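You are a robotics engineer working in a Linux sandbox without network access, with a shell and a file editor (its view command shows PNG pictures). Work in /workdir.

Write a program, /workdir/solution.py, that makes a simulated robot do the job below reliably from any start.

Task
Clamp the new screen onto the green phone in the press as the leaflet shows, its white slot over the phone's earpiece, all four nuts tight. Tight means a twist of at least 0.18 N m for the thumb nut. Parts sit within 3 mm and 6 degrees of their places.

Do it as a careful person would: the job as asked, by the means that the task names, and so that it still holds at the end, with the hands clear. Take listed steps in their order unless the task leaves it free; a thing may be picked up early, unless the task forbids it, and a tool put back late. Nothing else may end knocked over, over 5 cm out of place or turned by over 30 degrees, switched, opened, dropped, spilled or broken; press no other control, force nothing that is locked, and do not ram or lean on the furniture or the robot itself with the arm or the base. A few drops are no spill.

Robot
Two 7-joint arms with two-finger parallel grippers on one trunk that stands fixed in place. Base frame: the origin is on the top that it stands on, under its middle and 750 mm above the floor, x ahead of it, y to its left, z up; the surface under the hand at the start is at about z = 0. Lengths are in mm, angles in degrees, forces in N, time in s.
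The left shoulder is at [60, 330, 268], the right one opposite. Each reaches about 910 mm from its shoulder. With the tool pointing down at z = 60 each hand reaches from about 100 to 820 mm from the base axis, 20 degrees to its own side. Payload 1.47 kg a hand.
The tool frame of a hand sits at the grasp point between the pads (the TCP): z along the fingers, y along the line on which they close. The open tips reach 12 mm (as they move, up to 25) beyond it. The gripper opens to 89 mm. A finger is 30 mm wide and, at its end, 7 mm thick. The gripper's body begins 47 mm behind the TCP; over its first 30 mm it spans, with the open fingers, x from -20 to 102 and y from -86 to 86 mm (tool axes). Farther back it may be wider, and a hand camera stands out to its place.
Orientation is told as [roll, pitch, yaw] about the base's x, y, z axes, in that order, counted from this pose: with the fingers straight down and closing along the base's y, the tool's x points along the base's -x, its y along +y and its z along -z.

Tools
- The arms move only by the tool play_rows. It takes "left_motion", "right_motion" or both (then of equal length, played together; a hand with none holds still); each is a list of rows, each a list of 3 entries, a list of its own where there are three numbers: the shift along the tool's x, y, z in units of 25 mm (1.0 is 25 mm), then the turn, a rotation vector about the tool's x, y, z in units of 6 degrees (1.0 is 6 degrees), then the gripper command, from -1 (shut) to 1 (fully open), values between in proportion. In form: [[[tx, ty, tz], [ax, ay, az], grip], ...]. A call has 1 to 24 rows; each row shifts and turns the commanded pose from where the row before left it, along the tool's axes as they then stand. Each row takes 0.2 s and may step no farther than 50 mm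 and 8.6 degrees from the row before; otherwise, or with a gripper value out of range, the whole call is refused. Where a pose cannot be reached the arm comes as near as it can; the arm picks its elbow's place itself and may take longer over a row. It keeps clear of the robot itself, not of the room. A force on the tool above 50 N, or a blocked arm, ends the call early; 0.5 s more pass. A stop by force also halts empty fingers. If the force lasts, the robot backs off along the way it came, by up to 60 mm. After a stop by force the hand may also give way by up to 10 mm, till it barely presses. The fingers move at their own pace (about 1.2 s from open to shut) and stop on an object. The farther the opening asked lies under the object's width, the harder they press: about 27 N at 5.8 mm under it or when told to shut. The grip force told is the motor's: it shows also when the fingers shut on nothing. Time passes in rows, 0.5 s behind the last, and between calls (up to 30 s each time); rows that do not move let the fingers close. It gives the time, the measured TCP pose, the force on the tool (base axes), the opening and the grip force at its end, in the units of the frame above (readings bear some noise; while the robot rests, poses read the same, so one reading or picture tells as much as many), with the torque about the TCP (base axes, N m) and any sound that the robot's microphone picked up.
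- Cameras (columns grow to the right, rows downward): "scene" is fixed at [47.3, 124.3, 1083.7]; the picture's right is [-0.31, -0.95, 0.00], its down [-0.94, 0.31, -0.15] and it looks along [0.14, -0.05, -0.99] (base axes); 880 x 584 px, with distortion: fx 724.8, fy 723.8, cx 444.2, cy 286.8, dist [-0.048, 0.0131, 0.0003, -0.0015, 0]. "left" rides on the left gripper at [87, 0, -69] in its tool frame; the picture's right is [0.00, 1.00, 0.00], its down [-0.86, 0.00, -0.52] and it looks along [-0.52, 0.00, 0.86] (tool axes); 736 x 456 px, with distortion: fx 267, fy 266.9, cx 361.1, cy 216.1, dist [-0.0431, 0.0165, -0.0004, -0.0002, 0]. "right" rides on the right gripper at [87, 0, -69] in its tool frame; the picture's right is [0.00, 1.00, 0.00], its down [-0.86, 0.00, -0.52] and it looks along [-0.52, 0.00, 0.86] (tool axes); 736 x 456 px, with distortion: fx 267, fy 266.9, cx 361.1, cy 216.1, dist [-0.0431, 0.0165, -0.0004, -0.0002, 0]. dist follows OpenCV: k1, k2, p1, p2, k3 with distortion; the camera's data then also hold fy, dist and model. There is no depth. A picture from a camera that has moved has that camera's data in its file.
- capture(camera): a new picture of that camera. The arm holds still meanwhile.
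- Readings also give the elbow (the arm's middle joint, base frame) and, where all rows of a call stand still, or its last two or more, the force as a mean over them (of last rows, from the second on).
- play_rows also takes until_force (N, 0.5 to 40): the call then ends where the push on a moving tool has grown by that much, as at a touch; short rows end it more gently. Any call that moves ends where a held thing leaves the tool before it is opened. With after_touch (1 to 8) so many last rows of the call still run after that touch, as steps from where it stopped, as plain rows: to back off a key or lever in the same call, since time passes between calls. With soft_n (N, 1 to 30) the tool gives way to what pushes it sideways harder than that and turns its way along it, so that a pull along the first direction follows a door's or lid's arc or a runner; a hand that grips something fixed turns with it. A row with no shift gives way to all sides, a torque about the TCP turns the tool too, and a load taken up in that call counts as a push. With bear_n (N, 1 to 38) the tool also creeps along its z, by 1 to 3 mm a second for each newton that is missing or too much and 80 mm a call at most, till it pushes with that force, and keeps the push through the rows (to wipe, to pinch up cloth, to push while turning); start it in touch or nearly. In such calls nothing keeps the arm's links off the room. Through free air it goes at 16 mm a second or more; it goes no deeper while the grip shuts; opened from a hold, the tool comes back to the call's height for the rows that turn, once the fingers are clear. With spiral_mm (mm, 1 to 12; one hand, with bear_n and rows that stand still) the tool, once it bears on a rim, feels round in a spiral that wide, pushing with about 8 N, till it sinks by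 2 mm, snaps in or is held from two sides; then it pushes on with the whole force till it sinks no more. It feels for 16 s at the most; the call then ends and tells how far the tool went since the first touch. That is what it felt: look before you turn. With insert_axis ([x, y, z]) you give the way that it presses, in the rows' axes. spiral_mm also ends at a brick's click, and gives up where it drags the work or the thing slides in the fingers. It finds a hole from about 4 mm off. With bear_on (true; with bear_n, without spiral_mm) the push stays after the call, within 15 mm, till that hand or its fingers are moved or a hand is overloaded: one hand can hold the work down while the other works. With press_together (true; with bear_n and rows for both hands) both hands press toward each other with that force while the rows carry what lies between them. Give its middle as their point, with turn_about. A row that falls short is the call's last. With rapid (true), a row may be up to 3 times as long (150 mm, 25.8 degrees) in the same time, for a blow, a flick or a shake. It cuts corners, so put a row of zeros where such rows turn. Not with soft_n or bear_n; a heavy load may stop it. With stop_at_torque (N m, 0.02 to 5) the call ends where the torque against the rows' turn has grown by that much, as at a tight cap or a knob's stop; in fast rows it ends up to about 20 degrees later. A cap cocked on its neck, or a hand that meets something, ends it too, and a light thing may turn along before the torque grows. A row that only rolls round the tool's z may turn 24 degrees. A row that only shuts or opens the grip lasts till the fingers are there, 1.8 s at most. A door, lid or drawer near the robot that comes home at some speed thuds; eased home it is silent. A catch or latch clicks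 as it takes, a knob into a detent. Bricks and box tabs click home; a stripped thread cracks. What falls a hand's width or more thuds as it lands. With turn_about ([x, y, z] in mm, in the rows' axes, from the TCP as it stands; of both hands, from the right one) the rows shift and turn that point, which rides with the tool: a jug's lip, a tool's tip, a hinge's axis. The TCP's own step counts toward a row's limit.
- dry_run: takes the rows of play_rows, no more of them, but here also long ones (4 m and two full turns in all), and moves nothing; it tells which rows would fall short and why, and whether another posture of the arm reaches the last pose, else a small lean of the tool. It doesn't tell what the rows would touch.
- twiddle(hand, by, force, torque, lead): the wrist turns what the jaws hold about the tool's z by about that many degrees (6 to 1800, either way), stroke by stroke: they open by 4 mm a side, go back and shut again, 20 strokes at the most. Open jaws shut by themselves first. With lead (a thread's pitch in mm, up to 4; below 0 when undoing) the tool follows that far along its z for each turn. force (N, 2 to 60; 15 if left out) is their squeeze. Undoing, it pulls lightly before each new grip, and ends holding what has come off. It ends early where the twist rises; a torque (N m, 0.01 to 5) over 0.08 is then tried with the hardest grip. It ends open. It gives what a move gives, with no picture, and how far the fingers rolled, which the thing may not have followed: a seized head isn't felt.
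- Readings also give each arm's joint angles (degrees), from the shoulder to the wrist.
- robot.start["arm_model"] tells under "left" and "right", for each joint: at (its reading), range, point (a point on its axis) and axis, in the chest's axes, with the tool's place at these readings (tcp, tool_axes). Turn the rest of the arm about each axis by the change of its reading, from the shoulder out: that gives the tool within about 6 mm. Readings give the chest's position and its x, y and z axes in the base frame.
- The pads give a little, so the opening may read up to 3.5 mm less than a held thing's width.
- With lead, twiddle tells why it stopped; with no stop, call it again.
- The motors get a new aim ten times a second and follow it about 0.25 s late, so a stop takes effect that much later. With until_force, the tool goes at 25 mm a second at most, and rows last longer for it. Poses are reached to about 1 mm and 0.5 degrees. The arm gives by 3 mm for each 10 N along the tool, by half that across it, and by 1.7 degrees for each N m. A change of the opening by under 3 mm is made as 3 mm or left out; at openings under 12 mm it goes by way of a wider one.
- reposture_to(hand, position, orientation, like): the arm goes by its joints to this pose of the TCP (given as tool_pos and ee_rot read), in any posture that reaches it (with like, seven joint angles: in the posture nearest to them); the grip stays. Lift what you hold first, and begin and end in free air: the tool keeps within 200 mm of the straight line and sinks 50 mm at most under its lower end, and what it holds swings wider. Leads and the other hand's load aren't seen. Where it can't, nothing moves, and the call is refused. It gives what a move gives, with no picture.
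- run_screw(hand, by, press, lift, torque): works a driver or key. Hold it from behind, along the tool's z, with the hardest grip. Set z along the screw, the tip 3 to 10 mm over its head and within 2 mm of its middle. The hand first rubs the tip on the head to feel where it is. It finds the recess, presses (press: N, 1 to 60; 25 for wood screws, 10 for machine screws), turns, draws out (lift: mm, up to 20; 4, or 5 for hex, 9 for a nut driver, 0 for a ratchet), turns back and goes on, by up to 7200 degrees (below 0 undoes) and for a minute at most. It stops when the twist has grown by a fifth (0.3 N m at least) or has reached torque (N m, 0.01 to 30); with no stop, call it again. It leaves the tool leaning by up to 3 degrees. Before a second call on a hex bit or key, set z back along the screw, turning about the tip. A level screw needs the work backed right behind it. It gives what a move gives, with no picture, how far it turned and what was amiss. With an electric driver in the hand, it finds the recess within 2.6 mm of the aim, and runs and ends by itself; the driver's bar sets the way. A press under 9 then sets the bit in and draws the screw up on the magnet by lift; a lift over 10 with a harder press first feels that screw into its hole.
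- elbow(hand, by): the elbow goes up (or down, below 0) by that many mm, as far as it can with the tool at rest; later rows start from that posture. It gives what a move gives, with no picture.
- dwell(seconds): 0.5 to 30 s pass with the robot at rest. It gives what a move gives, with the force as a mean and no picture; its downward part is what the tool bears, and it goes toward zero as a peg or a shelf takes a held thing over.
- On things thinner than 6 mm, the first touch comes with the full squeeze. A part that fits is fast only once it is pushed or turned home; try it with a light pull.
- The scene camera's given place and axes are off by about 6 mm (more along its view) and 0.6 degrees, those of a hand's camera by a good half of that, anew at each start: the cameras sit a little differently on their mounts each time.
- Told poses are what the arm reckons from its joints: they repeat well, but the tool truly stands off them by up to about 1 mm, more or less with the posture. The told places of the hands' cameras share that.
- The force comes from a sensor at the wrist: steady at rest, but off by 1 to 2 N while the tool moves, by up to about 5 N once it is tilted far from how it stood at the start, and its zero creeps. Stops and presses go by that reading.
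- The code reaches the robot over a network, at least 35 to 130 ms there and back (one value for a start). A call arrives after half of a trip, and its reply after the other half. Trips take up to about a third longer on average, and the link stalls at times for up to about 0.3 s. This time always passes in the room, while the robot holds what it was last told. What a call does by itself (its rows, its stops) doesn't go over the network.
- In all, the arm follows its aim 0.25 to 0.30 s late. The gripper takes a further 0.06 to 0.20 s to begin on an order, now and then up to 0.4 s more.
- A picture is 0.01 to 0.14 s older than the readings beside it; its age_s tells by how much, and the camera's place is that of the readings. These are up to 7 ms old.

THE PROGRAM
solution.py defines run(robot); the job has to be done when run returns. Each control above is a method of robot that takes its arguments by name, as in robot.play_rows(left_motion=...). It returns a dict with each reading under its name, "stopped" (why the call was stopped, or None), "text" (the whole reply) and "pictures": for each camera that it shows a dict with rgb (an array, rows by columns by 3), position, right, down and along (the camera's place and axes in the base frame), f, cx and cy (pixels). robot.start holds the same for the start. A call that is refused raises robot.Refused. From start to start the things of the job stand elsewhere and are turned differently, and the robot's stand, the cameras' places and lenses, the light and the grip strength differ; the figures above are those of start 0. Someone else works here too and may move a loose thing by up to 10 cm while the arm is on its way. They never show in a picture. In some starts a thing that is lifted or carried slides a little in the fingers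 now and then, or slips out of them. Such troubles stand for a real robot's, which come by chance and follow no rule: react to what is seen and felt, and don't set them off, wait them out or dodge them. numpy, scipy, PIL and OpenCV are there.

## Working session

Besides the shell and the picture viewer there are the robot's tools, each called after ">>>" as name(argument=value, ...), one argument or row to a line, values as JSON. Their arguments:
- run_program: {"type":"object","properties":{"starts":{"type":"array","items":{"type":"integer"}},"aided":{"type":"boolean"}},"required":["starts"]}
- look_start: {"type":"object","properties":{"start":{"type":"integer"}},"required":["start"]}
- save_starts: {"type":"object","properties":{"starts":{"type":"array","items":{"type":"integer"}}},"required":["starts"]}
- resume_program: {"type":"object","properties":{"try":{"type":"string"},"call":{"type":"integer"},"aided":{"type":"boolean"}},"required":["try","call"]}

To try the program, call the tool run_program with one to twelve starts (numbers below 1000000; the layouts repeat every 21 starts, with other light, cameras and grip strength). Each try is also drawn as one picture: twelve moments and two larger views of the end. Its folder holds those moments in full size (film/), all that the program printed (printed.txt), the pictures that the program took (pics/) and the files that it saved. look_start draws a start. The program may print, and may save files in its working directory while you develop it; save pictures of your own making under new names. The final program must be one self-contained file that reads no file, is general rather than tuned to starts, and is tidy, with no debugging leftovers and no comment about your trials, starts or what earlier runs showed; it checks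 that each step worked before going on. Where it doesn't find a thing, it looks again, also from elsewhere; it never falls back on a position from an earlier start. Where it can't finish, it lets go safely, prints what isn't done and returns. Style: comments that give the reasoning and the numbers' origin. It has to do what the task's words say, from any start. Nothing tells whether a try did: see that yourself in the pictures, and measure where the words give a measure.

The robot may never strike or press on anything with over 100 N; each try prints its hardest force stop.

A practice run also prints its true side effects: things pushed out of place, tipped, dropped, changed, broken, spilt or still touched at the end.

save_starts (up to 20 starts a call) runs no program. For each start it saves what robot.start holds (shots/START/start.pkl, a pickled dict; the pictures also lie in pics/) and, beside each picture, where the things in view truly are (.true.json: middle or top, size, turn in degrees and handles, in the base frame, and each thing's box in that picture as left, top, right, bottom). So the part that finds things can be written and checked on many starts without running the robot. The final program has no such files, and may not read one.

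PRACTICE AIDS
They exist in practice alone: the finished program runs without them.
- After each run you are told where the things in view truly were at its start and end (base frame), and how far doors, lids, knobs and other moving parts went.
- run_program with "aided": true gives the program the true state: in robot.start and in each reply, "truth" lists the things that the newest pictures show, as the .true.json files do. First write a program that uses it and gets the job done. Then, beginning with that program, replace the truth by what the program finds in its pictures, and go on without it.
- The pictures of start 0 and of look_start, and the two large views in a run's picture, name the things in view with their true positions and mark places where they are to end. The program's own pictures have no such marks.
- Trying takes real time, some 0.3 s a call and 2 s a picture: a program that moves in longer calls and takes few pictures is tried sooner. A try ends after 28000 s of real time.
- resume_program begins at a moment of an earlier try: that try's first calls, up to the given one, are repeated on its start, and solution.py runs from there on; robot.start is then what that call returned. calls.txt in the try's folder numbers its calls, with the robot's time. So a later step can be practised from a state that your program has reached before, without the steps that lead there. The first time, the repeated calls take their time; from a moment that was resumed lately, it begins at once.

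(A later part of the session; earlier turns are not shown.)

```bash
cd /workdir; ls; ls bak | tail -5; cat dev/build.sh; wc -l src/*.py; diff -r src bak/066 && echo same
```

```text
__pycache__
bak
dev
pics
runs
shots
show_truth.py
solution.py
src
start0
057
060
062
064
066
#!/bin/bash
# build.sh dev [inject-dict] -> with logging; build.sh -> final (note() lines removed)
cd /workdir
if [ "$1" = dev ]; then cat src/*.py dev/tail.py | sed "s/^#INJECT/INJECT = dict($2)/" > solution.py
else cat src/*.py | grep -v '^ *note(' > solution.py; fi
python3 -m py_compile solution.py && wc -l solution.py
   134 src/a_geometry.py
   188 src/b_shapes.py
   256 src/c_vision.py
   355 src/d_finding.py
   177 src/e_room.py
   311 src/f_arms.py
   314 src/g_plans.py
   345 src/h_bench.py
    94 src/i_planner.py
   207 src/j_errand.py
   317 src/k_job.py
  2698 total
same
```

```bash
cd /workdir; cat src/j_errand.py; cat src/k_job.py
```

```text
# --------------------------------------------------------------------------------------
# One part's trip.
# --------------------------------------------------------------------------------------

class Errand:
    """Fetches a part by a plan and sets it down. `held` is the part's pose in the tool frame."""

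    def __init__(self, planner, plan):
        self.planner, self.bench, self.plan = planner, planner.bench, plan
        self.arm, self.part, self.kind, self.width = plan.arm, plan.part, plan.part.kind, plan.grasp.width
        self.held, self.way = inverse(plan.grasp.tool), None

    @property
    def in_hand(self):
        """The pads give, so a part reads up to 3.5 mm narrow; empty fingers go on to 8 mm under it."""
        return self.width - 4.5 < self.arm.opening < self.plan.grasp.span + 2.5 and self.arm.asked < self.width

    @property
    def goal(self):
        """The plan's goal, as the press was last seen."""
        if self.plan.seat is None:
            return self.plan.goal
        return min((pose for seat, pose in self.bench.goals(self.kind) if seat == self.plan.seat),
                   key=lambda pose: apart(pose, self.plan.goal)[1])

    def tool_for(self, pose, lift=0.0):
        return raised(pose, lift) @ inverse(self.held)

    def height_left(self):
        return (self.arm.pose @ self.held)[2, 3] - self.goal[2, 3]

    def run(self):
        try:
            self.fetch()
            self.carry()
            self.set_down()
        except OutOfReach:
            raise
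        except Setback:
            self.abandon()
            self.bench.lose(self.part)
            raise

    def fetch(self):
        bench, arm, part, onset = self.bench, self.arm, self.part, self.plan.grasp.onset
        bench.use(arm)
        arm.set_opening(self.plan.opening)
        arm.travel(backed(part.pose @ onset, HOVER), self.plan.posture, bench.room())
        bench.follow(part, arm.look(), whole=True)
        self.way = self.planner.way_for(self.plan)
        if self.way is None or not arm.can_follow([part.pose @ onset, *self.way, self.tool_for(self.goal)]):
            raise OutOfReach(f'the {arm.side} arm could not carry the {self.kind} that way')
        arm.move(backed(part.pose @ onset, 24))
        bench.follow(part, arm.look())
        arm.move(part.pose @ onset, step=4, until_force=6)
        if self.plan.grasp.bearing:
            self.pinch_up()
        else:
            arm.set_opening(self.width - 8)
        note('grip', arm.opening - self.width, arm.reading('wrist_force'))
        if not self.in_hand:
            raise Setback(f'the fingers did not get hold of the {self.kind}')
        if self.plan.seat is not None:
            # Closing has pushed the part to the middle, so its place in the hand is measured now.
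            view = arm.look()
            part.pose = frame(view.tool[:3, 1] * -(inverse(view.tool) @ part.pose @ self.plan.grasp.tool)[1, 3]) @ part.pose
            bench.follow(part, view)
            self.held = inverse(view.tool) @ part.pose

    def pinch_up(self):
        """The tool's height is known to a millimetre, which is too little for a thin part on a flat top.
        So the tips bear on the top while they close."""
        arm = self.arm
        arm.set_opening(self.width + 4)
        arm.press([arm.aim] * 8, 6)
        arm.asked = self.width - 8
        arm.press([arm.aim] * 5, 6)

    def check_grip(self):
        if not self.in_hand:
            raise Setback(f'the {self.kind} slipped out of the fingers')

    def look(self):
        """Measures the part in the fingers, and the press under it."""
        self.check_grip()
        view = self.arm.look()
        pose, agree = fit_edges(self.kind, view.tool @ self.held, [view], (), (2, 2, 1, 4, 4, 2), (9, *CLOSE))
        slide = untwist(inverse(view.tool @ self.held) @ pose)
        note('held', slide, agree)
        # One view tells a part's place to about a mm, its height to two, and its tilt to two degrees.
        if agree < 0.25 or norm(slide[:2]) > 2.5 or abs(slide[2]) > 3 or norm(slide[3:5]) > 4:
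            self.held = inverse(view.tool) @ pose
            raise Setback(f'the {self.kind} has slid in the fingers')
        if norm(slide[:2]) > 1.3:
            self.held = self.held @ shift(*slide[:2])
        self.part.pose = view.tool @ self.held
        self.bench.follow_press(view)

    def carry(self):
        self.arm.move(*self.way)
        self.check_grip()
        if self.plan.seat is not None:
            self.look()

    def lower(self, height, force, step):
        """Goes down to that height over the goal, or till something touches; tells how much height is left.

        A stop takes a quarter of a second to act, and adds 4 N for each mm of the rows' length.
        """
        self.arm.attempt(self.tool_for(self.goal, height), step=step, until_force=force)
        note('down', untwist(inverse(self.goal) @ self.arm.pose @ self.held)[:3], self.arm.reading('wrist_force'), bool(self.arm.readings['stopped']))
        self.check_grip()
        return self.height_left()

    def feel_round(self, force, width):
        self.arm.press([self.arm.aim] * 2, force, spiral_mm=width)
        note('spiral', untwist(inverse(self.goal) @ self.arm.pose @ self.held)[:3], self.arm.readings['stopped'])

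    def line_up(self):
        """Holds the part just over where it will meet the press; tells how high that is over its seat."""
        entry = ENTRY[self.kind] - SEATS[self.kind][0][2]
        self.arm.move(self.tool_for(self.goal, entry + 5), step=15)
        self.look()
        self.arm.move(self.tool_for(self.goal, entry + 1.5))
        return entry

    def drop_in(self):
        """The stops' chamfers lead a flat part in; once past them, it may drop the rest."""
        entry, gap = self.line_up(), drop_gap(self.kind)
        return any(self.lower(gap or -1.5, force, 3) < gap + 2.5 for force in (5, 10, 15)) or self.height_left() < entry - 4

    def slip_on(self):
        """The pegs and studs end in a narrow tip of 2 mm, and a part often lands on the step under it. Pushed
        hard there, it would tilt in the fingers and jam; so it comes down gently and feels round for the way."""
        entry, gap = self.line_up(), drop_gap(self.kind)
        past, home = entry - 6, gap + 4
        for force, width in ((3, 2), (4, 3), (6, 4), (0, 0)):
            if self.height_left() < past + 1 or self.lower(past, 2, 0.7) < past + 1:
                self.lower(gap or -1.5, 5, 1.5)
            if self.height_left() < home:
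                return True
            if force:
                self.feel_round(force + 2 * (self.kind != 'washer'), width)
        return False

    def screw_on(self):
        """Sets a nut on its stud and runs it down by five turns, which is not quite home: one nut alone would tip its bar up."""
        for again in range(3):
            self.line_up()
            if self.lower(THREAD - 4, 2, 0.7) > THREAD + 0.7 or again:
                self.feel_round(3, 2)
            place = place_of(inverse(self.goal) @ self.arm.pose @ self.held)
            if norm(place[:2]) < 2.5 and place[2] > THREAD - 5 and catch_thread(self.arm, self.held) and self.in_hand:
                self.part.pose = raised(self.goal, THREAD - 1 - turn_nut(self.arm, 1800, SNUG, 20)[0] * PITCH / 360)
                return True
        return False

    def set_down(self):
        bench, arm, part, seat = self.bench, self.arm, self.part, self.plan.seat
        righted = seat is None and (tipped(part.pose) or lean_of(self.goal) > 1)
        if seat is None:
            self.lower(-1.5, 4, 3)
            part.pose, part.relays = raised(self.goal, -lowest_point(self.kind, self.goal)), part.relays + 1
        elif not {'nut': self.screw_on, 'stop': self.slip_on, 'bar': self.slip_on, 'washer': self.slip_on}.get(self.kind, self.drop_in)():
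            raise Setback(f'the {self.kind} does not go into its place')
        elif self.kind != 'nut':
            part.pose = self.goal
        self.withdraw()
        if righted:
            return bench.lose(part)
        view = arm.look()
        if seat is not None:
            bench.follow_press(view)
            pose, agree = fit_edges(self.kind, part.pose, [view], bench.others(part), (1.5, 1.5, 1.5, 2, 2, 2), CLOSE)
            note('placed', untwist(inverse(part.pose) @ pose), agree)
            if agree < 0.45 or bench.seat_of(self.kind, pose) != seat:
                raise Setback(f'the {self.kind} does not sit in its place')
        if seat is None or self.kind == 'phone':
            bench.follow(part, view, whole=True)
        part.seat = seat

    def withdraw(self):
        """Lets go and draws back; near the other arm, the robot may stop the hand short."""
        self.arm.set_opening(max(self.arm.asked, self.arm.opening + 10 if self.in_hand else self.width + 10))
        self.arm.attempt(backed(self.arm.aim, HOVER))

    def abandon(self):
        """Lays a part that is still held on the table, lets go and gets the hand clear."""
        planner, arm, part = self.planner, self.arm, self.part
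        arm.aim = arm.pose
        if self.in_hand:
            height = OVER_STUDS if apart(arm.aim, self.bench.press.pose)[0] < 200 else CARRY
            free = arm.attempt(raised(arm.aim, max(height - (arm.aim @ self.held)[2, 3], 0)), step=3, until_force=12)
            part.pose = arm.aim @ self.held
            grasp = self.plan.grasp._replace(tool=inverse(self.held), onset=inverse(self.held))
            picks = {arm: [Pick(0, (), grasp, self.width, arm.joints)]}
            plan = next(filter(None, map(planner.first_workable, planner.table_plans(part, picks))), None) if free else None
            note('LAY DOWN', plan and place_of(plan.goal))
            if plan:
                arm.attempt(*planner.way_for(plan))
            if self.in_hand:
                arm.attempt(raised(arm.aim, -5 - lowest_point(self.kind, arm.aim @ self.held)), step=3, until_force=4)
        if arm.asked < self.width:
            part.pose = arm.pose @ self.held
        self.withdraw()


# --------------------------------------------------------------------------------------
# The screen, the nuts, and the job as a whole.
# --------------------------------------------------------------------------------------

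# A nut's twist in N m. Running free it takes up to 0.05, and from SNUG on it clamps. The task asks for 0.18, and TIGHT
# is a good tenth more; much more can't be asked, as the pads of a weak grip slide from 2 x 0.5 x 16 N x 14 mm on.
SNUG, TIGHT, AMPLE = 0.09, 0.205, 0.3
# Two small circles and back to their middle.
RUB = (*disc(6, sides=10), *disc(6, sides=10), (0, 0), (0, 0), (0, 0))


def hover_over(bench, tools, opening, onward=np.eye(4)):
    """Takes the handiest arm to 40 mm behind one of these tool poses, from which it can also make the
    onward motion; gives the arm and that pose."""
    offers = []
    for arm in bench.arms if len(tools) else ():
        postures, strains = arm.approaches(tools)
        moved, reached = arm.links.solve(onward @ tools, postures, 8)
        strains = np.maximum(strains, np.where(reached, arm.links.strain(moved, arm.strangers), np.inf))
        offers += [(strain + 2 * arm.parked + abs(posture[6] - arm.joints[6]) / 300, k, arm, posture)
                   for k, (posture, strain) in enumerate(zip(postures, strains)) if strain < np.inf]
    for _, k, arm, posture in sorted(offers, key=lambda offer: offer[0])[::2][:4]:
        with contextlib.suppress(OutOfReach):
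            bench.use(arm)
            arm.set_opening(opening)
            arm.travel(backed(tools[k], 40), posture, bench.room())
            return arm, tools[k]
    raise OutOfReach('no hand gets there')


def drag(bench, part, spot, motion, then=()):
    """The fingertips bear on a part's top at a spot, and draw it through a level motion and then through
    some small shifts. It follows only roughly, and has to be looked for."""
    gap, yaws, guide = (30, (90, -90), part) if part.kind in FLAT else (6, ROUND, bench.press)
    # A washer gets into nooks of the press that the fingers don't, but a corner of their tips is enough for it.
    washer = part.kind == 'washer'
    asides = itertools.product(range(-18, 19, 6), range(-12, 13, 6)) if washer else [(0, 0)]
    tools = np.array([upright(*spot[:2], yaw_of(guide.pose) + yaw, spot[2]) @ DOWN @ shift(*aside, -tip_reach(gap))
                      for aside in asides for yaw in yaws])
    room = Room(widen(bench.heights(part), 2 * washer))
    for share in (0, 0.1, 0.25, 0.5, 1):
        way = np.reshape([blend(tool, motion @ tool, share) for tool in tools], (-1, 4, 4))
        tools = tools[room.fits(way, gap, 0, tight=True) if washer else room.clearance(way, gap, closely=True) > -12]
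    off = norm(tools[:, :2, 3] - spot[:2])
    arm, tool = hover_over(bench, tools[off < off.min(initial=np.inf) + 3], gap, motion)
    arm.attempt(raised(tool, -3), step=3, until_force=2)
    arm.press([arm.aim] * 4, 5)
    note('DRAG', part.kind, spot, place_of(motion @ tool) - place_of(tool), yaw_of(motion), untwist(inverse(tool) @ arm.pose)[2], truth(arm, part.kind))
    # Sliding takes a few newtons; at 20 N something is caught.
    arm.press([blend(arm.aim, motion @ arm.aim, share) for share in np.linspace(0, 1, 24)], 5, until_force=20)
    if then:
        arm.press([arm.aim @ shift(*at) for at in then], 3)
    note('dragged', place_of(arm.pose), arm.reading('wrist_force'), truth(arm, part.kind), truth(arm, 'screen'))
    arm.attempt(backed(arm.aim, 40))
    part.pose = motion @ part.pose
    bench.lose(part)


def slide_clear(bench, part):
    """A part that leans on something, or lies close by it, offers the pads too little of its sides.
    It is drawn onto bare wood, a flat one by its lower half."""
    corners = apply(part.pose, np.concatenate(SHAPES[part.kind].corners))
    spot = (*corners.mean(0)[:2], corners[:, 2].max())
    if part.kind in FLAT and not tipped(part.pose):
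        spot = apply(part.pose, (*-unit(part.pose[2, :2]) * min(lean_of(part.pose), WIDTH[part.kind] / 5), HEIGHT[part.kind]))
    for slide in slides(part.kind, part.pose, bench.room(part))[:6]:
        with contextlib.suppress(OutOfReach):
            return drag(bench, part, spot, slide)
    raise Setback(f'the {part.kind} can be neither grasped nor slid clear')


def push_home(bench, part, goal):
    """Draws a part that lies askew on the stops over its seat, where it drops in. The fingertips take the end
    that is farther off, but stay within the stops, so as not to tip it up."""
    part.pushes += 1
    level = upright(*place_of(part.pose)[:2], yaw_of(part.pose), goal[2, 3])
    end = max(((x, 0, 0) for x in (28, -28)), key=lambda end: norm(apply(goal, end) - apply(level, end)) + apply(part.pose, end)[2])
    spot = apply(part.pose, (apply(inverse(level) @ goal, end)[0], 0, HEIGHT[part.kind]))
    # The part lags behind the fingers by a tenth to a quarter.
    drag(bench, part, spot, blend(level, goal, 1.2) @ inverse(level), RUB)


def settle_screen(bench, screen):
    """The phone's rim leaves the screen half a millimetre a side, so it often lands with an edge on
    the rim. The fingertips bear lightly on it and rub it round in small circles till it has dropped in."""
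    phone = bench.seated('phone')[0]
    glass = raised(phone.pose, HEIGHT['phone'])
    arm, on_glass = hover_over(bench, np.array([glass @ turn(z=yaw) @ DOWN @ shift(z=-tip_reach(30)) for yaw in (0, 180)]), 30)
    arm.move(raised(on_glass, 5))
    arm.press([arm.aim] * 6, 3)
    note('touch', untwist(inverse(on_glass) @ arm.pose)[2])
    for _ in range(2):
        arm.press([arm.aim @ shift(*at) for at in RUB], 3)
        note('rubbed', untwist(inverse(on_glass) @ arm.pose)[2])
    arm.attempt(backed(arm.aim, HOVER))
    view = arm.look()
    bench.follow_press(view)
    goal = raised(phone.pose, SEATS['screen'][0][2] - SEATS['phone'][0][2])
    pose, agree = fit_edges('screen', goal, [view], bench.others(screen, phone), (1.5, 1.5, 1, 1, 1, 2), CLOSE)
    note('settled', untwist(inverse(goal) @ pose), agree, heading('screen', pose, [view]))
    if agree < 0.45 or apart(pose, goal)[0] > 3 or apart(pose, goal)[1] > 3 or heading('screen', pose, [view]) < -1:
        bench.lose(screen)
        raise Setback('the screen does not sit in the phone')
    screen.pose, screen.fast = goal, True


def catch_thread(arm, held):
    """Turns a nut that is held on its stud's end under a light push, and tells by a light pull whether it has caught."""
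    nut, stroke = arm.aim @ held, 150
    back = max(stroke - arm.roll_left(), 0)
    angles = np.r_[np.linspace(0, back, int(back / 7.5) + 1), np.linspace(back, back - stroke, 21)]
    arm.press([nut @ turn(z=angle) @ inverse(held) for angle in angles], 2)
    seated = arm.aim
    caught = not arm.attempt(backed(seated, 5), step=0.7, until_force=6) and 'force' in (arm.readings['stopped'] or '')
    note('CATCH', back, bool(caught), (seated @ held)[2, 3], (arm.pose @ held)[2, 3], arm.reading('wrist_force'))
    return caught and arm.attempt(seated)


def turn_nut(arm, most, torque, pace):
    """Turns the nut between the fingers down, stroke by stroke and at `pace` degrees a row, till its twist reaches
    the torque or by `most` degrees. Tells how far it turned, and whether the twist stopped it."""
    (x, y, z), turned, stopped = place_of(arm.aim), 0.0, None
    while not stopped and turned < most - 10:
        stroke = min(most - turned, 24 * pace, 170)
        arm.set_opening(WIDTH['nut'] + 10)
        # Near the wrist's limit the robot swings its elbow about instead, so a stroke ends well short of it.
        arm.roll(min(arm.roll_left() - stroke - 80, 0), 20)
        # The fingers follow the nut down its thread.
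        arm.attempt(upright(x, y, yaw_of(arm.aim @ DOWN), z - turned * PITCH / 360) @ DOWN)
        slack = arm.reading('torque')[2]
        arm.set_opening(WIDTH['nut'] - 8)
        if abs(arm.opening - WIDTH['nut']) > 4.5:
            break
        # The stop goes by the torque's growth, so what the closing fingers twist the other way is made up for.
        start, against = arm.pose, max(slack - arm.reading('torque')[2], 0)
        stopped = arm.roll(stroke, pace, stop_at_torque=torque + against)
        turned += untwist(inverse(start) @ arm.pose)[5] if stopped else stroke
        note('stroke', torque, turned, bool(stopped), arm.reading('torque')[2], arm.opening, arm.reading('wrist_force'), arm.pose[2, 3] - tip_reach(28), arm.joints[[2, 3, 6]])
    return turned, 'torque grew' in (stopped or '')


def tighten(bench, nut):
    """Turns a nut snug, or tight once all four are snug: clamped at one corner only, the stack would creep
    out sideways and wedge a stop up. It has proved tight once it takes the twist without turning to speak
    of, and only for as long as no other nut turns, which may ease it."""
    grips = np.array([upright(0, 0, yaw, TIPS['nut'] + 1.5) @ DOWN @ shift(z=-tip_reach(WIDTH['nut'])) for yaw in ROUND])
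    tools = nut.pose @ grips
    arm, tool = hover_over(bench, tools[bench.room(nut).fits(tools, WIDTH['nut'], 6, tight=True)], WIDTH['nut'] + 12)
    grip, view, home = inverse(nut.pose) @ tool, arm.look(), SEATS['nut'][0][2]
    bench.follow_press(view)
    pose, agree = max((fit_edges('nut', raised(nut.pose, home + lift - nut.pose[2, 3]), [view], bench.others(nut), (1, 1, 2, 0, 0, 0), CLOSE)
                       for lift in (0, 3, 6)), key=lambda fit: fit[1])
    note('NUT', nut.seat, untwist(inverse(nut.pose) @ pose)[:2], pose[2, 3], agree)
    aside = (place_of(pose) - place_of(nut.pose))[:2]
    if agree < 0.45 or norm(aside) > 5:
        bench.lose(nut)
        raise Setback('a nut is not on its stud')
    # Tightening drags the press about, and from this near the nut shows that more surely than the base does.
    if norm(aside) > 1.5:
        bench.move_press(shift(*aside) @ bench.press.pose)
    nut.pose = raised(nut.pose, max(pose[2, 3], home) - nut.pose[2, 3])
    arm.move(nut.pose @ grip, step=5, until_force=6)
    if nut.pose[2, 3] > home + THREAD - 2.5:
        arm.set_opening(WIDTH['nut'] - 8)
        catch_thread(arm, inverse(grip))
    final = all(other.snug for other in bench.seated('nut'))
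    if final:
        # From snug to tight is about a third of a turn.
        turned, firm = turn_nut(arm, 360, TIGHT, 4)
        # A reserve of some 0.04 N m, as far as the pads hold: after a stop the wrist springs back a little.
        turn_nut(arm, 24 * firm, AMPLE, 3)
    else:
        # Up to two turns more than its height asks for, which is known to 2 mm.
        turned, firm = turn_nut(arm, (nut.pose[2, 3] - home) / PITCH * 360 + 720, SNUG, 7)
    arm.set_opening(WIDTH['nut'] + 12)
    arm.attempt(backed(arm.aim, 40))
    for other in bench.seated('nut') if turned > 30 else ():
        other.fast = False
    nut.snug = firm and (turned > 30 or nut.pose[2, 3] < home + 4)
    if not nut.snug:
        raise Setback('a nut does not get tight on its washer')
    nut.fast = final and turned <= 30


def push_down(bench, stop):
    """The fingertips bear on a stop's socket, and tell by their height whether it is down on the base."""
    stop.pushes += 1
    if stop.pushes % 4 == 0:
        bench.lose(stop)
        raise Setback('a stop does not sit on its peg')
    # The tips keep to the socket's outer corner, clear of the stack.
    tools = np.array([stop.pose @ upright(3, 3, yaw, HEIGHT['stop']) @ DOWN @ shift(z=-tip_reach(6)) for yaw in ROUND])
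    arm, tool = hover_over(bench, tools[bench.room(stop).fits(tools, 4, 1, tight=True)], 6)
    arm.attempt(raised(tool, -3), step=3, until_force=2)
    arm.press([arm.aim] * 10, 10 * (stop.pushes % 4))
    stop.fast = abs(arm.pose[2, 3] - tool[2, 3]) < 2
    note('PUSH DOWN', stop.seat, arm.pose[2, 3] - tool[2, 3], arm.reading('wrist_force'))
    arm.attempt(backed(arm.aim, 40))


def check_stops(bench):
    """Nothing holds the stops down, so they are looked over once more when all else is done. Of one that
    sits right, 0.65 to 0.95 of the edges show in their places."""
    views = bench.look_around(place_of(bench.press.pose), height=130)
    for view in views:
        bench.follow_press(view)
    for stop in bench.seated('stop') if views else ():
        pose, agree = max((fit_edges('stop', raised(stop.pose, lift), views, bench.others(stop), (1.5, 1.5, 1.5, 2, 2, 2), CLOSE)
                           for lift in (0, 4, 8)), key=lambda fit: fit[1])
        note('STOP CHECK', stop.seat, untwist(inverse(stop.pose) @ pose), agree)
        stop.fast = stop.fast or agree > 0.6 and abs(pose[2, 3] - stop.pose[2, 3]) < 1.8 and lean_of(pose) < 4
    for stop in bench.seated('stop'):
        if not stop.fast:
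            push_down(bench, stop)


class Job:
    """Goes by what the bench shows, so that after any setback it simply takes the next step again."""

    def __init__(self, robot):
        self.bench = Bench(robot)
        self.planner = Planner(self.bench)
        # The seats run round the press, so this order of the nuts is crosswise.
        self.crosswise = itertools.cycle((0, 2, 1, 3))

    def undone(self):
        """What is left to do, in the leaflet's order, as (kind, whether it still has to be put on)."""
        for kind in SEATS:
            seated = self.bench.seated(kind)
            yield from [(kind, True)] * (KIT[kind] - len(seated))
            yield from ((kind, False) for part in seated if kind in ('screen', 'nut') and not part.fast)
        yield from (('stop', False) for stop in self.bench.seated('stop') if not stop.fast)

    def put_on(self, kind):
        if not self.bench.loose(kind):
            return self.bench.search(Part(kind, None))
        for part in self.bench.loose(kind):
            stubborn, part.stubborn, goal = part.stubborn, False, self.bench.goal_under(part)
            # The pads can hardly get at the screen's edges while it lies on the phone.
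            if goal is not None and (stubborn or kind == 'screen' and part.pushes % 3 < 2):
                return push_home(self.bench, part, goal)
            if stubborn:
                return slide_clear(self.bench, part)
        plan = self.planner.choose(kind)
        if plan is None:
            # It may also lie otherwise than it seemed to.
            part.stubborn = True
            self.bench.lose(part)
            raise Setback(f'no hand can take the {kind}')
        note('PLAN', plan.part.kind, plan.arm.side, place_of(plan.part.pose), plan.seat, plan.cost, lean_of(plan.part.pose @ plan.grasp.onset), lean_of(plan.goal @ plan.grasp.tool), plan.posture)
        was_propped = propped(kind, plan.part.pose)
        try:
            return Errand(self.planner, plan).run()
        except Setback:
            self.planner.failures[plan.key] += 1
            plan.part.stubborn = was_propped and propped(kind, plan.part.pose)
            raise

    def step(self):
        bench = self.bench
        note('SNAP', snap(bench))
        if bench.press is None:
            bench.first_survey()
        elif bench.lost:
            bench.search(bench.lost.pop())
        else:
            kind, missing = next(self.undone())
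            if missing:
                self.put_on(kind)
            elif kind == 'screen':
                settle_screen(bench, bench.seated('screen')[0])
            elif kind == 'stop':
                check_stops(bench)
            else:
                nuts = {nut.seat: nut for nut in bench.seated('nut')}
                tighten(bench, next(nuts[seat] for seat in self.crosswise if not nuts[seat].fast))

    def work(self):
        """Works till all is done, or till 45 steps in a row have brought it no nearer; tells the last trouble."""
        least, idle, trouble = np.inf, 0, None
        while any(self.undone()) and idle < 45:
            try:
                try:
                    self.step()
                except PressMoved:
                    self.bench.find_press()
                    raise
            except Setback as setback:
                note('SETBACK', setback)
                trouble, idle = setback, idle + 1
            left = sum(1 + missing for _, missing in self.undone())
            least, idle = min(left, least), 0 if left < least else idle + 1
        return trouble

    def clear_hands(self):
        for arm in sorted(self.bench.arms, key=lambda arm: arm.parked):
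            if arm.reading('finger_force') > 5:
                arm.attempt(raised(arm.aim, -arm.aim[2, 3]), step=3, until_force=4)
                arm.set_opening(arm.opening + 10)
            with contextlib.suppress(OutOfReach):
                arm.park(self.bench.room())


def run(robot):
    job = Job(robot)
    try:
        trouble = job.work()
    except Exception as error:  # Whatever it is, the hands still have to let go and get clear.
        note('Error', trace())
        trouble = error
    job.clear_hands()
    left = collections.Counter(f'{kind} {"to put on" if missing else "to make fast"}' for kind, missing in job.undone())
    print(f'Not done ({trouble}): ' + ', '.join(f'{count} {what}' for what, count in left.items()) if left
          else 'The screen is clamped on the phone, and all four nuts are tight.')
    note('DONE' if not left else 'GAVE UP')
```

```bash
cd /workdir; cat src/g_plans.py; cat src/i_planner.py
```

```text
# --------------------------------------------------------------------------------------
# Plans: which hand takes a part, by which grasp, and along which way it is carried.
# --------------------------------------------------------------------------------------

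WIDTH = {'stop': 32, 'pad': 62, 'phone': 64, 'screen': 61, 'plate': 62, 'bar': 24, 'washer': 20, 'nut': 28}
# The parts that are stacked between the stops, and all the long flat ones.
STACK = ('pad', 'phone', 'screen', 'plate')
FLAT = (*STACK, 'bar')
# How high the fingertips are over a part's underside. The screen and the washers are so thin that
# the tips reach past them, beside the stand and the rail.
TIPS = {'stop': 4.0, 'pad': 1.5, 'phone': 1.5, 'screen': -2.7, 'plate': 2.0, 'bar': 2.5, 'washer': -1.5, 'nut': 4.0}
# The fingers close on the middle of a part's sides, or of a nut's rim.
GRIP_HEIGHT = {**{kind: height / 2 for kind, height in HEIGHT.items()}, 'nut': 11.0}
# A carried part stays this high: over every loose thing (19 mm), and over the studs at the press.
CARRY, OVER_STUDS = 28.0, STUD_TOP + 9
# The height at which a part that comes down first meets the press: a peg, the stops or the studs.
ENTRY = {'stop': PEG_TOP, **dict.fromkeys(STACK, BASE_TOP + HEIGHT['stop']), **dict.fromkeys(('bar', 'washer', 'nut'), STUD_TOP)}
# The studs are M8, and a nut that is set on one stands this far over its seat.
PITCH, THREAD = 1.25, 8.5


class Part:
    def __init__(self, kind, pose):
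        self.kind, self.pose = kind, pose
        # `fast` is for a screen that was rubbed into its rim, a nut that proved tight, and a stop that was checked at last.
        self.seat, self.snug, self.fast = None, False, False
        # How often it was laid down and pushed, and whether it has proved to lie so that it can't be grasped.
        self.relays, self.pushes, self.stubborn = 0, 0, False

    @property
    def thing(self):
        return SHAPES[self.kind], self.pose


# `tool` and `width` tell how a part is held, `onset` and `span` how the fingers close on it: the same, unless it swings as they do.
Grasp = collections.namedtuple('Grasp', 'tool width onset span cost plain bearing')
Pick = collections.namedtuple('Pick', 'cost key grasp opening posture')
Plan = collections.namedtuple('Plan', 'cost key arm part grasp opening posture goal seat')


def drop_gap(kind):
    """Tips that reach past a thin part stop short of what it is laid on, and it falls the rest."""
    return {'screen': 5.0, 'washer': 2.0}.get(kind, 0.0)


def tipped(pose):
    """Whether a part lies on its side or its head; from under 40 degrees a nut falls back on its foot."""
    return pose[2, 2] < np.cos(np.radians(40))


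def on_support(kind, pose):
    return kind in LEVELS and abs(pose[2, 3] - LEVELS[kind][0]) < 0.01 and lean_of(pose) < 0.1


def propped(kind, pose):
    """Whether a part has fallen on something, or leans on it."""
    return not on_support(kind, pose) and (lean_of(pose) > 2 or lowest_point(kind, pose) > 1)


def lowest_tip(tips, width):
    """The height of the fingers' lowest corner, `tips` being the pose of the point between their ends."""
    return apply(tips, at_height(oblong(30, width + 15), 0))[:, 2].min()


def pinches(kind, pose, rail_yaw, past):
    """Where the fingers can close on a part, as (x, y, yaw, width, cost, the leans allowed) in its own frame."""
    # A leaning pad holds a thin part by one corner only.
    most = 60 if HEIGHT[kind] > 10 else 30 if HEIGHT[kind] > 5 else 0
    leans = range(-most, most + 1, 15)
    if kind == 'stop':
        # In line with an arm, from its end to the socket's outer face; across the corners; and across an
        # arm's end, where the fingers have to keep off the other arm: set back, or leaning in from outside.
        return [(-3.5, -8, 90, 32, 0, leans), (-8, -3.5, 0, 32, 0, leans),
                (-4, -4, 45, 33.9, 1, leans), (-11.5, -11.5, 135, 35.4, 1.5, leans),
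                (-3.5, -27, 0, 9, 2.5, (0,)), (-27, -3.5, 90, 9, 2.5, (0,)),
                (-3.5, -19, 0, 9, 1, (45, 60)), (-19, -3.5, 90, 9, 1, (-45, -60))]
    if kind == 'screen' and not past:
        # The pads end 1.5 mm short of the tips. On a flat top only a corner of them gets down to the
        # screen's edge, as the tips are rounded there; and a corner holds it only at its middle.
        return [(0, 0, 90, WIDTH[kind], -1, (30, -30)), (0, 0, 90, WIDTH[kind], 1, (15, -15, 45, -45)),
                *((x, 0, 90, WIDTH[kind], 5 * (lean_of(pose) < 3), (0,)) for x in (0, 25, -25))]
    if kind not in ('washer', 'nut'):
        return [(x, 0, 90, WIDTH[kind], abs(x) / 12, leans) for x in (0, 10, -10, 25, -25, 42, -42, 56, -56)]
    level = np.degrees(np.arctan2(pose[2, 1], pose[2, 0])) + 90
    if lean_of(pose) > 40:
        yaws = [level]
    elif on_support(kind, pose):
        yaws = [rail_yaw - yaw_of(pose) + 90]
    else:
        yaws = np.arange(0, 180, 30) + level * (lean_of(pose) > 4)
    # Close by an arm's foot only a leaning hand gets there at all, so that is a washer's last resort.
    return ([(0, 0, yaw, WIDTH[kind], 0, leans) for yaw in yaws]
            + [(0, 0, yaw, WIDTH[kind], 6, (15, -15)) for yaw in yaws if kind == 'washer'])


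def finger_places(kind, width, lean, room):
    """Where the tips can be, as (aside, depth, cost), from a point on the part that is `room` over the floor."""
    if not lean:
        # Taken by its upper half or with the fingers set aside, a part needs less room, but may slide less before it falls.
        deep = GRIP_HEIGHT[kind] - TIPS[kind]
        return ([(0, deep, 0)] + [(0, GRIP_HEIGHT[kind] - HEIGHT[kind] / 2, 1.5)] * int(HEIGHT[kind] > 6)
                + [(aside, deep, 2) for aside in (10, -10) if kind in ('stop', 'nut', 'washer') and width > 10])
    # Leaning about the closing axis keeps the pads flat on the part, but lowers one corner of the tips. That
    # corner goes under the point, so that the point is well within the pads; or, to save room, it stays behind.
    sine, cosine = np.sin(np.radians(abs(lean))), np.cos(np.radians(lean))
    depth = min(5, room / (sine + cosine))
    return ([(np.sign(lean) * max(15 - (room - depth * cosine) / sine, 0), depth, abs(lean) / 12)] * (width > 10)
            + [(0, 0, abs(lean) / 12 + 1)] * (kind == 'stop'))


def grasps(kind, pose, rail_yaw, past):
    """The tool's poses in the part's frame, with the tips reaching past a thin part or not. Only plain ones, square to a
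    level part, are sure enough for the press; the others are for getting a part out of a tight place or back on its feet."""
    floor = max(lowest_point(kind, pose), 0) + (TIPS[kind] if past else np.clip(TIPS[kind], 0.7, 1.5))
    bearing = TIPS[kind] < 0 and not past and lean_of(pose) < 3
    found = []
    for (x, y, yaw, width, cost, leans), way in itertools.product(pinches(kind, pose, rail_yaw, past), (1, -1)):
        closing = way * (pose @ turn(z=yaw))[:3, 0]
        down = -pose[:3, 2] * np.sign(pose[2, 2]) if lean_of(pose) < 40 else unit(closing * closing[2] - (0, 0, 1))
        pinch = frame(apply(pose, (x, y, GRIP_HEIGHT[kind])), np.c_[np.cross(closing, down), closing, down])
        for lean in way * np.array(leans) if abs(closing[2]) < 0.65 and (len(leans) > 2 or not tipped(pose)) else ():
            for aside, depth, extra in finger_places(kind, width, lean, pinch[2, 3] - floor):
                tips = pinch @ turn(y=lean) @ shift(aside, 0, depth)
                tips = raised(tips, max(floor - lowest_tip(tips, width), 0))
                # Raised clear of the table, the pads must still cover a third of the part's sides.
                if (inverse(tips) @ pinch)[2, 3] < HEIGHT[kind] / 6:
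                    square = lean == aside == 0 or kind == 'screen'
                    plain = square and abs(x) < 28 and yaw % 90 * (kind == 'stop') == 0 and pose[2, 2] > 0.998
                    tool = inverse(pose) @ tips @ shift(z=-tip_reach(width))
                    found.append(Grasp(tool, width, tool, width, cost + extra, plain, bearing))
    return found


def face_grasps(kind, pose):
    """A flat part that has fallen on its edge, or against the studs, stands too steeply for the fingers to get at its
    lower edge. They take it by its faces, up to 14 mm down from its upper edge. The hand may stand up to 36 degrees
    steeper than the part, which then swings in line with the fingers."""
    found, half, width, depth = [], SHAPES[kind].corners[0].max(0), HEIGHT[kind], min(14, 0.4 * WIDTH[kind])
    for out in np.array([(1, 0, 0), (-1, 0, 0), (0, 1, 0), (0, -1, 0)]) if kind not in ('nut', 'stop') else ():
        along = np.cross((0, 0, 1), out)
        for share, cant in itertools.product((0, 0.25, -0.25, 0.5, -0.5), (0, 18, 36)) if pose[2, :3] @ out > 0.35 else ():
            middle = frame((out + share * along + (0, 0, 0.5)) * half - depth / 2 * out, np.c_[-along, (0, 0, 1), -out])
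            span = width / np.cos(np.radians(cant)) + depth * np.tan(np.radians(cant))
            for roll in (0, 180):
                tool = turn(z=roll) @ shift(z=depth / 2 - tip_reach(width))
                onset = middle @ turn(x=cant * np.sign(pose[2, 2])) @ tool
                if (pose @ onset)[2, 2] < -0.45:
                    found.append(Grasp(middle @ tool, width, onset, span, 2 + 3 * abs(share) + cant / 12, False, False))
    return found


def pick_options(arm, part, room, rail_yaw, plain):
    """The grasps that the arm can make, the easiest first."""
    # A thin part that has fallen on something may have room under its edges, as on its stand.
    depths = {on_support(part.kind, part.pose), TIPS[part.kind] < 0 and lowest_point(part.kind, part.pose) > 3}
    offered = [grasp for past in depths for grasp in grasps(part.kind, part.pose, rail_yaw, past)] + face_grasps(part.kind, part.pose)
    open_grasps = {k: grasp for k, grasp in enumerate(offered) if grasp.plain or not plain}
    fitting = []
    # The fingers come in with 6 mm of play on each side, or with less where neighbours are close.
    for (play, cost), span in itertools.product(((6, 0), (3, 1.5), (2, 4)), {grasp.span for grasp in open_grasps.values()}):
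        keys = [k for k, grasp in open_grasps.items() if grasp.span == span]
        tools = np.reshape([part.pose @ open_grasps[k].onset for k in keys], (-1, 4, 4))
        for k in itertools.compress(keys, room.fits(tools, span, play, tight=play < 3)):
            grasp = open_grasps.pop(k)
            fitting.append((grasp.cost + cost, k, grasp, span + 2 * play))
    if not fitting:
        return []
    postures, strains = arm.approaches(np.array([part.pose @ grasp.onset for _, _, grasp, _ in fitting]))
    spot = tuple((place_of(part.pose) // 20).tolist())
    return sorted((Pick(cost + strain, (arm.side, spot, k, plain), grasp, opening, posture)
                   for (cost, k, grasp, opening), posture, strain in zip(fitting, postures, strains) if strain < np.inf),
                  key=lambda pick: pick.cost)


def pair_up(arm, part, picks, goals_for, room, seated):
    """Plans that join each pick with those of its goals, each a (seat, part's pose, cost), that the same hand can reach."""
    pairs = [(pick, goal) for pick in picks for goal in goals_for(pick.grasp)]
    tools = np.array([raised(pose, drop_gap(part.kind) * seated) @ pick.grasp.tool for pick, (_, pose, _) in pairs])
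    widths, free = np.array([pick.grasp.width for pick, _ in pairs]), np.zeros(len(pairs), bool)
    for width in set(widths):
        free[widths == width] = room.fits(tools[widths == width], width, 5, tight=seated)
    fitting = np.flatnonzero(free)
    if not len(fitting):
        return []
    # Many pairs end in the same pose of the tool.
    _, first, same = np.unique(tools[fitting].reshape(-1, 16).round(2), axis=0, return_index=True, return_inverse=True)
    postures, strains = arm.approaches(tools[fitting][first])
    return [Plan(pick.cost + cost + strains[k] + norm(place_of(pose) - place_of(part.pose)) / 500
                 + abs(postures[k, 6] - pick.posture[6]) / 300 + 0.5 * arm.parked,
                 pick.key, arm, part, pick.grasp, pick.opening, pick.posture, pose, seat)
            for (pick, (seat, pose, cost)), k in zip((pairs[i] for i in fitting), same.ravel()) if strains[k] < np.inf]


def find_way(plan, room):
    """The tool's poses from a plan's grasp to straight over its goal; or None.

    The way is as low as the room allows, and over bare wood where it can be, so that a part that falls does no harm.
    """
    arm, width, start, end = plan.arm, plan.grasp.width, plan.part.pose @ plan.grasp.onset, plan.goal @ plan.grasp.tool
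    load, shares = apply(inverse(plan.grasp.tool), underside(plan.part.kind)), np.linspace(0, 1, 49)
    last_height = CARRY if plan.seat is None else ENTRY[plan.part.kind] + 9
    # A hand that has ducked under something first backs out.
    backing = np.array([backed(start, by) for by in np.linspace(0, HOVER, 11)])
    backing = backing[:1 + np.argmax(room.clearance(backing, width, load, closely=True) > -20)]
    start = backing[-1]
    yaw = yaw_of(end @ inverse(start))
    rest = untwist(inverse(turn(z=yaw) @ start) @ end) * (0, 0, 0, 1, 1, 1)
    line = place_of(end) - place_of(start)
    aside = unit(np.cross((0, 0, 1), line))
    ways = []
    # The hand turns the short or the long way round, at any stage of a straight or a bowed way.
    for total, (early, late), bow in itertools.product((yaw, yaw - np.copysign(360, yaw)),
                                                       ((0, 1), (0.4, 1), (0, 0.6), (0.35, 0.65)),
                                                       (0, 35, -35, 70, -70, 110, -110, 170, -170, 260, -260)):
        turned = ramp(shares, early, late)
        poses = np.tile(np.eye(4), (len(shares), 1, 1))
        poses[:, :3, :3] = (Rotation.from_rotvec(np.outer(turned, (0, 0, total)), degrees=True).as_matrix() @ start[:3, :3]
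                            @ Rotation.from_rotvec(np.outer(turned, rest[3:]), degrees=True).as_matrix())
        poses[:, :3, 3] = place_of(start) + np.outer(shares, line) + np.outer(4 * bow * shares * (1 - shares), aside)
        lowest = (poses[:, 2, :3] @ load.T).min(1) + poses[:, 2, 3]
        run = np.r_[0, norm(np.diff(poses[:, :2, 3], axis=0)).cumsum()]
        # Where the part starts from, it may be closer to things than it is allowed to come on its way.
        need = 8 - room.clearance(poses, width, load)
        need[run < 12] = 8 - room.clearance(poses[run < 12], width, load, closely=True)
        heights = poses[:, 2, 3] + np.maximum(need, CARRY - lowest)
        heights[-1] = max(heights[-1], poses[-1, 2, 3] + last_height - lowest[-1])
        heights = (ndimage.maximum_filter1d(heights, 3) - abs(run[:, None] - run)).max(1)
        lowest, poses[:, 2, 3] = lowest + heights - poses[:, 2, 3], heights
        if lowest.max() < 190:
            over_things = (heights_at(room.wide, placed(load, poses)) > 0).mean(1)[1:] @ np.diff(run)
            ways.append((run[-1] / 300 + over_things / 25 + abs(total) / 180 + (late - early < 1) / 10
                         + lowest.mean() / 15 + lowest.max() / 60, poses))
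    if not ways:
        return None
    costs, ways = map(np.array, zip(*sorted(ways, key=lambda way: way[0])))
    # Follow each way with the joints, from the grasp to the part's goal.
    joints, worst = np.tile(plan.posture, (len(ways), 1)), np.zeros(len(ways))
    for poses in [*np.swapaxes(ways, 0, 1)[::2], np.tile(end, (len(ways), 1, 1))]:
        joints, reached = arm.links.solve(poses, joints, 4)
        worst = np.maximum(worst, np.where(reached, arm.links.strain(joints, arm.strangers), np.inf))
    best = (costs + worst).argmin()
    if worst[best] == np.inf:
        return None
    kept = [*backing[1:], ways[best, 0]]
    for pose, following in zip(ways[best, 1:], ways[best, 2:]):
        distance, angle = apart(kept[-1], following)
        if distance > 28 or angle > 7.5:
            kept.append(pose)
    return kept + [ways[best, -1]]


def layings(part, grasp, as_it_is):
    """The attitudes, each with a cost, in which to let go of a part on the table.

    The hand turns a tipped part about the closing axis, by a quarter turn at most: from its head to its
    side, or from its side to its foot. It needn't go quite all the way, as the part falls the rest. One that
    is held by its faces is set on its far edge, and sinks on its back as the fingers draw out.
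    """
    up, own_z = part.pose[2, :3], np.array((0, 0, 1))
    side = np.cross(own_z, grasp.tool[:3, 1])
    if norm(side) < 0.1:
        ups = [(own_z - np.tan(np.radians(short)) * grasp.tool[:3, 2], short / 12 - 2.5) for short in (30, 40, 50)]
    elif not tipped(part.pose):
        ups = [(own_z, 0)]
    elif as_it_is:
        ups = [(up, 0)]
    elif up[2] < -0.7:
        ups = [(way * side - np.tan(np.radians(short)) * own_z, short / 12) for way in (1, -1) for short in (0, 14)]
    else:
        ups = [(own_z + np.tan(np.radians(short)) * np.sign(up @ side) * side, short / 12) for short in (0, 14, 28)]
    for up, cost in ups:
        pose = lying(part.kind, up)
        # Where a fingertip touches first, the part drops the rest.
        drop = max(0.7 - lowest_tip(pose @ grasp.tool @ shift(z=tip_reach(grasp.width)), grasp.width), 0)
        if drop < 5 and lean_of(pose @ grasp.tool) < 63 and (pose @ grasp.tool)[2, 2] < 0:
            yield raised(pose, drop), cost + drop / 4 * tipped(part.pose)


def slides(kind, pose, room):
    """The shifts that take a part to bare wood: first those that end with room for the fingers, go
    downhill and cross least. None runs it further into anything."""
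    points = underside(kind) * (1, 1, 0)
    roomy = np.r_[points, points * (1, 1 + 20 / WIDTH[kind], 0)]
    found = []
    for way in unit(disc(1)):
        # The square that stands for a round part is set along the way, so that it passes where the part does.
        level = upright(*place_of(pose)[:2], np.degrees(np.arctan2(-way[0], way[1])) if kind in ('washer', 'nut') else yaw_of(pose))
        poses = np.array([shift(*by * way) @ level for by in range(0, 190, 5)])
        under = heights_at(room.near, placed(points, poses)).mean(1)
        taller = (heights_at(room.wide, placed(points, poses)) > apply(pose, points)[:, 2].max() + 2).mean(1)
        for cramped, (heights, outline) in enumerate(((room.wide, roomy), (room.near, roomy), (room.bare, points))):
            # The part lags behind the fingers, and what it leans on may come along: it goes 20 mm farther than it must.
            clear = np.convolve(room.headroom(heights, outline, poses) >= 0, np.ones(5))[:len(poses)] == 5
            steps = clear.argmax()
            if steps and under[:steps].max() < under[0] + 1 and taller[:steps].max() < taller[0] + 0.04:
                found.append((60 * cramped + under[:steps].sum() + steps - 40 * way @ pose[:2, 2], 5 * steps * way))
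    return [shift(*by) for _, by in sorted(found, key=lambda entry: entry[0])]


def free_spots(kind, heights, start, end, shoulders):
    """Places on bare wood with room for a part and the fingers, those with the least detour first.

    They keep 280 mm from the shoulders: nearer to its own foot, an arm has to contort itself.
    """
    free = ((ndimage.distance_transform_edt(heights <= 0) * CELL > WIDTH[kind] / 2 + 22)
            & (ndimage.distance_transform_edt(heights <= STUD_TOP) * CELL > 100))
    spots = CELLS[free][:, :2]
    spots = spots[np.all([norm(spots - shoulder[:2]) > 280 for shoulder in shoulders], 0)]
    spots = spots[np.argsort(norm(spots - start[:2, 3]) + norm(spots - end[:2, 3]))]
    while len(spots):
        yield spots[0]
        spots = spots[norm(spots - spots[0]) > 45]


class Planner:
    """Chooses the next part's trip: right to its seat, or by way of the table where no hand can make that."""

    def __init__(self, bench):
        self.bench, self.failures = bench, collections.Counter()

    def handicap(self, key):
        """A plan that has failed comes last, and that arm's others at the same spot are suspect too."""
        return 10 * self.failures[key] + 1.5 * sum(count for other, count in self.failures.items() if other[:2] == key[:2])

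    def direct_plans(self, part, pose=None):
        """The plans that take a part, from where it is or from `pose`, right to a seat."""
        bench, taken = self.bench, part if pose is None else Part(part.kind, pose)
        room, goals = bench.room(part), [(seat, pose, 0) for seat, pose in bench.goals(part.kind)]
        return [plan for arm in bench.arms for plan in pair_up(
            arm, taken, pick_options(arm, taken, room, bench.rail_yaw, plain=True), lambda grasp: goals, room, True)]

    def way_for(self, plan):
        return find_way(plan, self.bench.room(plan.part))

    def first_workable(self, plans, limit=np.inf, also=lambda plan: True):
        plans = sorted((plan._replace(cost=plan.cost + self.handicap(plan.key)) for plan in plans), key=lambda plan: plan.cost)
        return next((plan for plan in plans[:16] if plan.cost < limit and also(plan) and self.way_for(plan)), None)

    def table_plans(self, part, picks, away_from=(), as_it_is=True):
        """For one free spot after the other, the plans that lay the part down there."""
        bench = self.bench
        heights = stamp(bench.heights(part), away_from)
        room, shoulders = Room(heights), [arm.links.shoulder for arm in bench.arms]
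        for x, y in itertools.islice(free_spots(part.kind, heights, part.pose, bench.press.pose, shoulders), 16):
            def goals_for(grasp, x=x, y=y):
                goals = [(None, upright(x, y, yaw) @ pose, cost) for pose, cost in layings(part, grasp, as_it_is) for yaw in ROUND]
                poses = np.reshape([pose for _, pose, _ in goals], (-1, 4, 4))
                return itertools.compress(goals, room.headroom(room.wide, underside(part.kind), poses)
                                          >= room.headroom(0 * heights, underside(part.kind), poses) - 1)
            yield [plan for arm in picks for plan in pair_up(arm, part, picks[arm], goals_for, room, False)]

    def any_picks(self, part, room, limit=np.inf, as_it_is=True):
        """For each arm its few best grasps, plain or not, by which the part can be laid down."""
        picks = {}
        for arm in self.bench.arms:
            offers = ((pick.cost + self.handicap(pick.key) + min((cost for _, cost in layings(part, pick.grasp, as_it_is)), default=np.inf), pick)
                      for pick in pick_options(arm, part, room, self.bench.rail_yaw, plain=False))
            picks[arm] = [pick for cost, pick in sorted(offers, key=lambda offer: offer[0]) if cost < limit][:8]
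        return picks

    def relay_plan(self, part, limit, away_from=(), as_it_is=True):
        """A plan that lays a part down where a hand can take it on to its seat at less than that cost."""
        @functools.lru_cache(maxsize=None)
        def leads_on(x, y, yaw):
            return any(onward.cost < limit for onward in self.direct_plans(part, upright(x, y, yaw)))

        def useful(plan):
            return limit == np.inf or tipped(part.pose) or leads_on(*plan.goal[:2, 3].round(), round(yaw_of(plan.goal)))
        picks = self.any_picks(part, self.bench.room(part), limit + 1, as_it_is)
        found = (self.first_workable(plans, limit + 2, useful) for plans in self.table_plans(part, picks, away_from, as_it_is))
        return next(filter(None, found), None) if any(picks.values()) else None

    def clearing_plan(self, part):
        """A plan that moves a neighbour without which a part could be grasped."""
        for other in self.bench.parts:
            # The screen and the washers are thin, and better left on their stand and their rail.
            if (other is not part and other.seat is None and other.kind not in ('press', 'screen', 'washer')
                    and apart(other.pose, part.pose)[0] < 160):
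                if any(self.any_picks(part, self.bench.room(part, other), 7).values()):
                    plan = self.relay_plan(other, np.inf, [(Shape().solid(prism(disc(220), 0, 1)), part.pose)])
                    if plan:
                        return plan
        return None

    def easiest(self, parts):
        """The easiest way to get on with one of these parts. Costs under 4 are those of relaxed postures with room to spare."""
        direct = [plan for part in parts for plan in self.direct_plans(part)]
        for limit in (4, 7, 12):
            yield self.first_workable(direct, limit)
            for part in parts:
                # A tipped part is turned over; only where there is no room for that is it first moved as it lies.
                if tipped(part.pose):
                    yield self.relay_plan(part, limit + 3, as_it_is=False)
                if part.relays < (1 if tipped(part.pose) else 2) and (limit > 4 or not tipped(part.pose)) or limit == 12:
                    yield self.relay_plan(part, limit - 0.5)
            for part in parts if limit == 7 and not direct else ():
                yield self.clearing_plan(part)
        yield self.first_workable(direct)
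        for part in parts:
            yield self.relay_plan(part, np.inf, as_it_is=False)

    def choose(self, kind):
        """The next trip for that kind, or None. A part that has fallen on something comes first: it may be in the way."""
        parts = self.bench.loose(kind)
        astray = [part for part in parts if lowest_point(kind, part.pose) > 3 and not on_support(kind, part.pose)]
        return next(filter(None, itertools.chain(self.easiest(astray), self.easiest(parts))), None)
```

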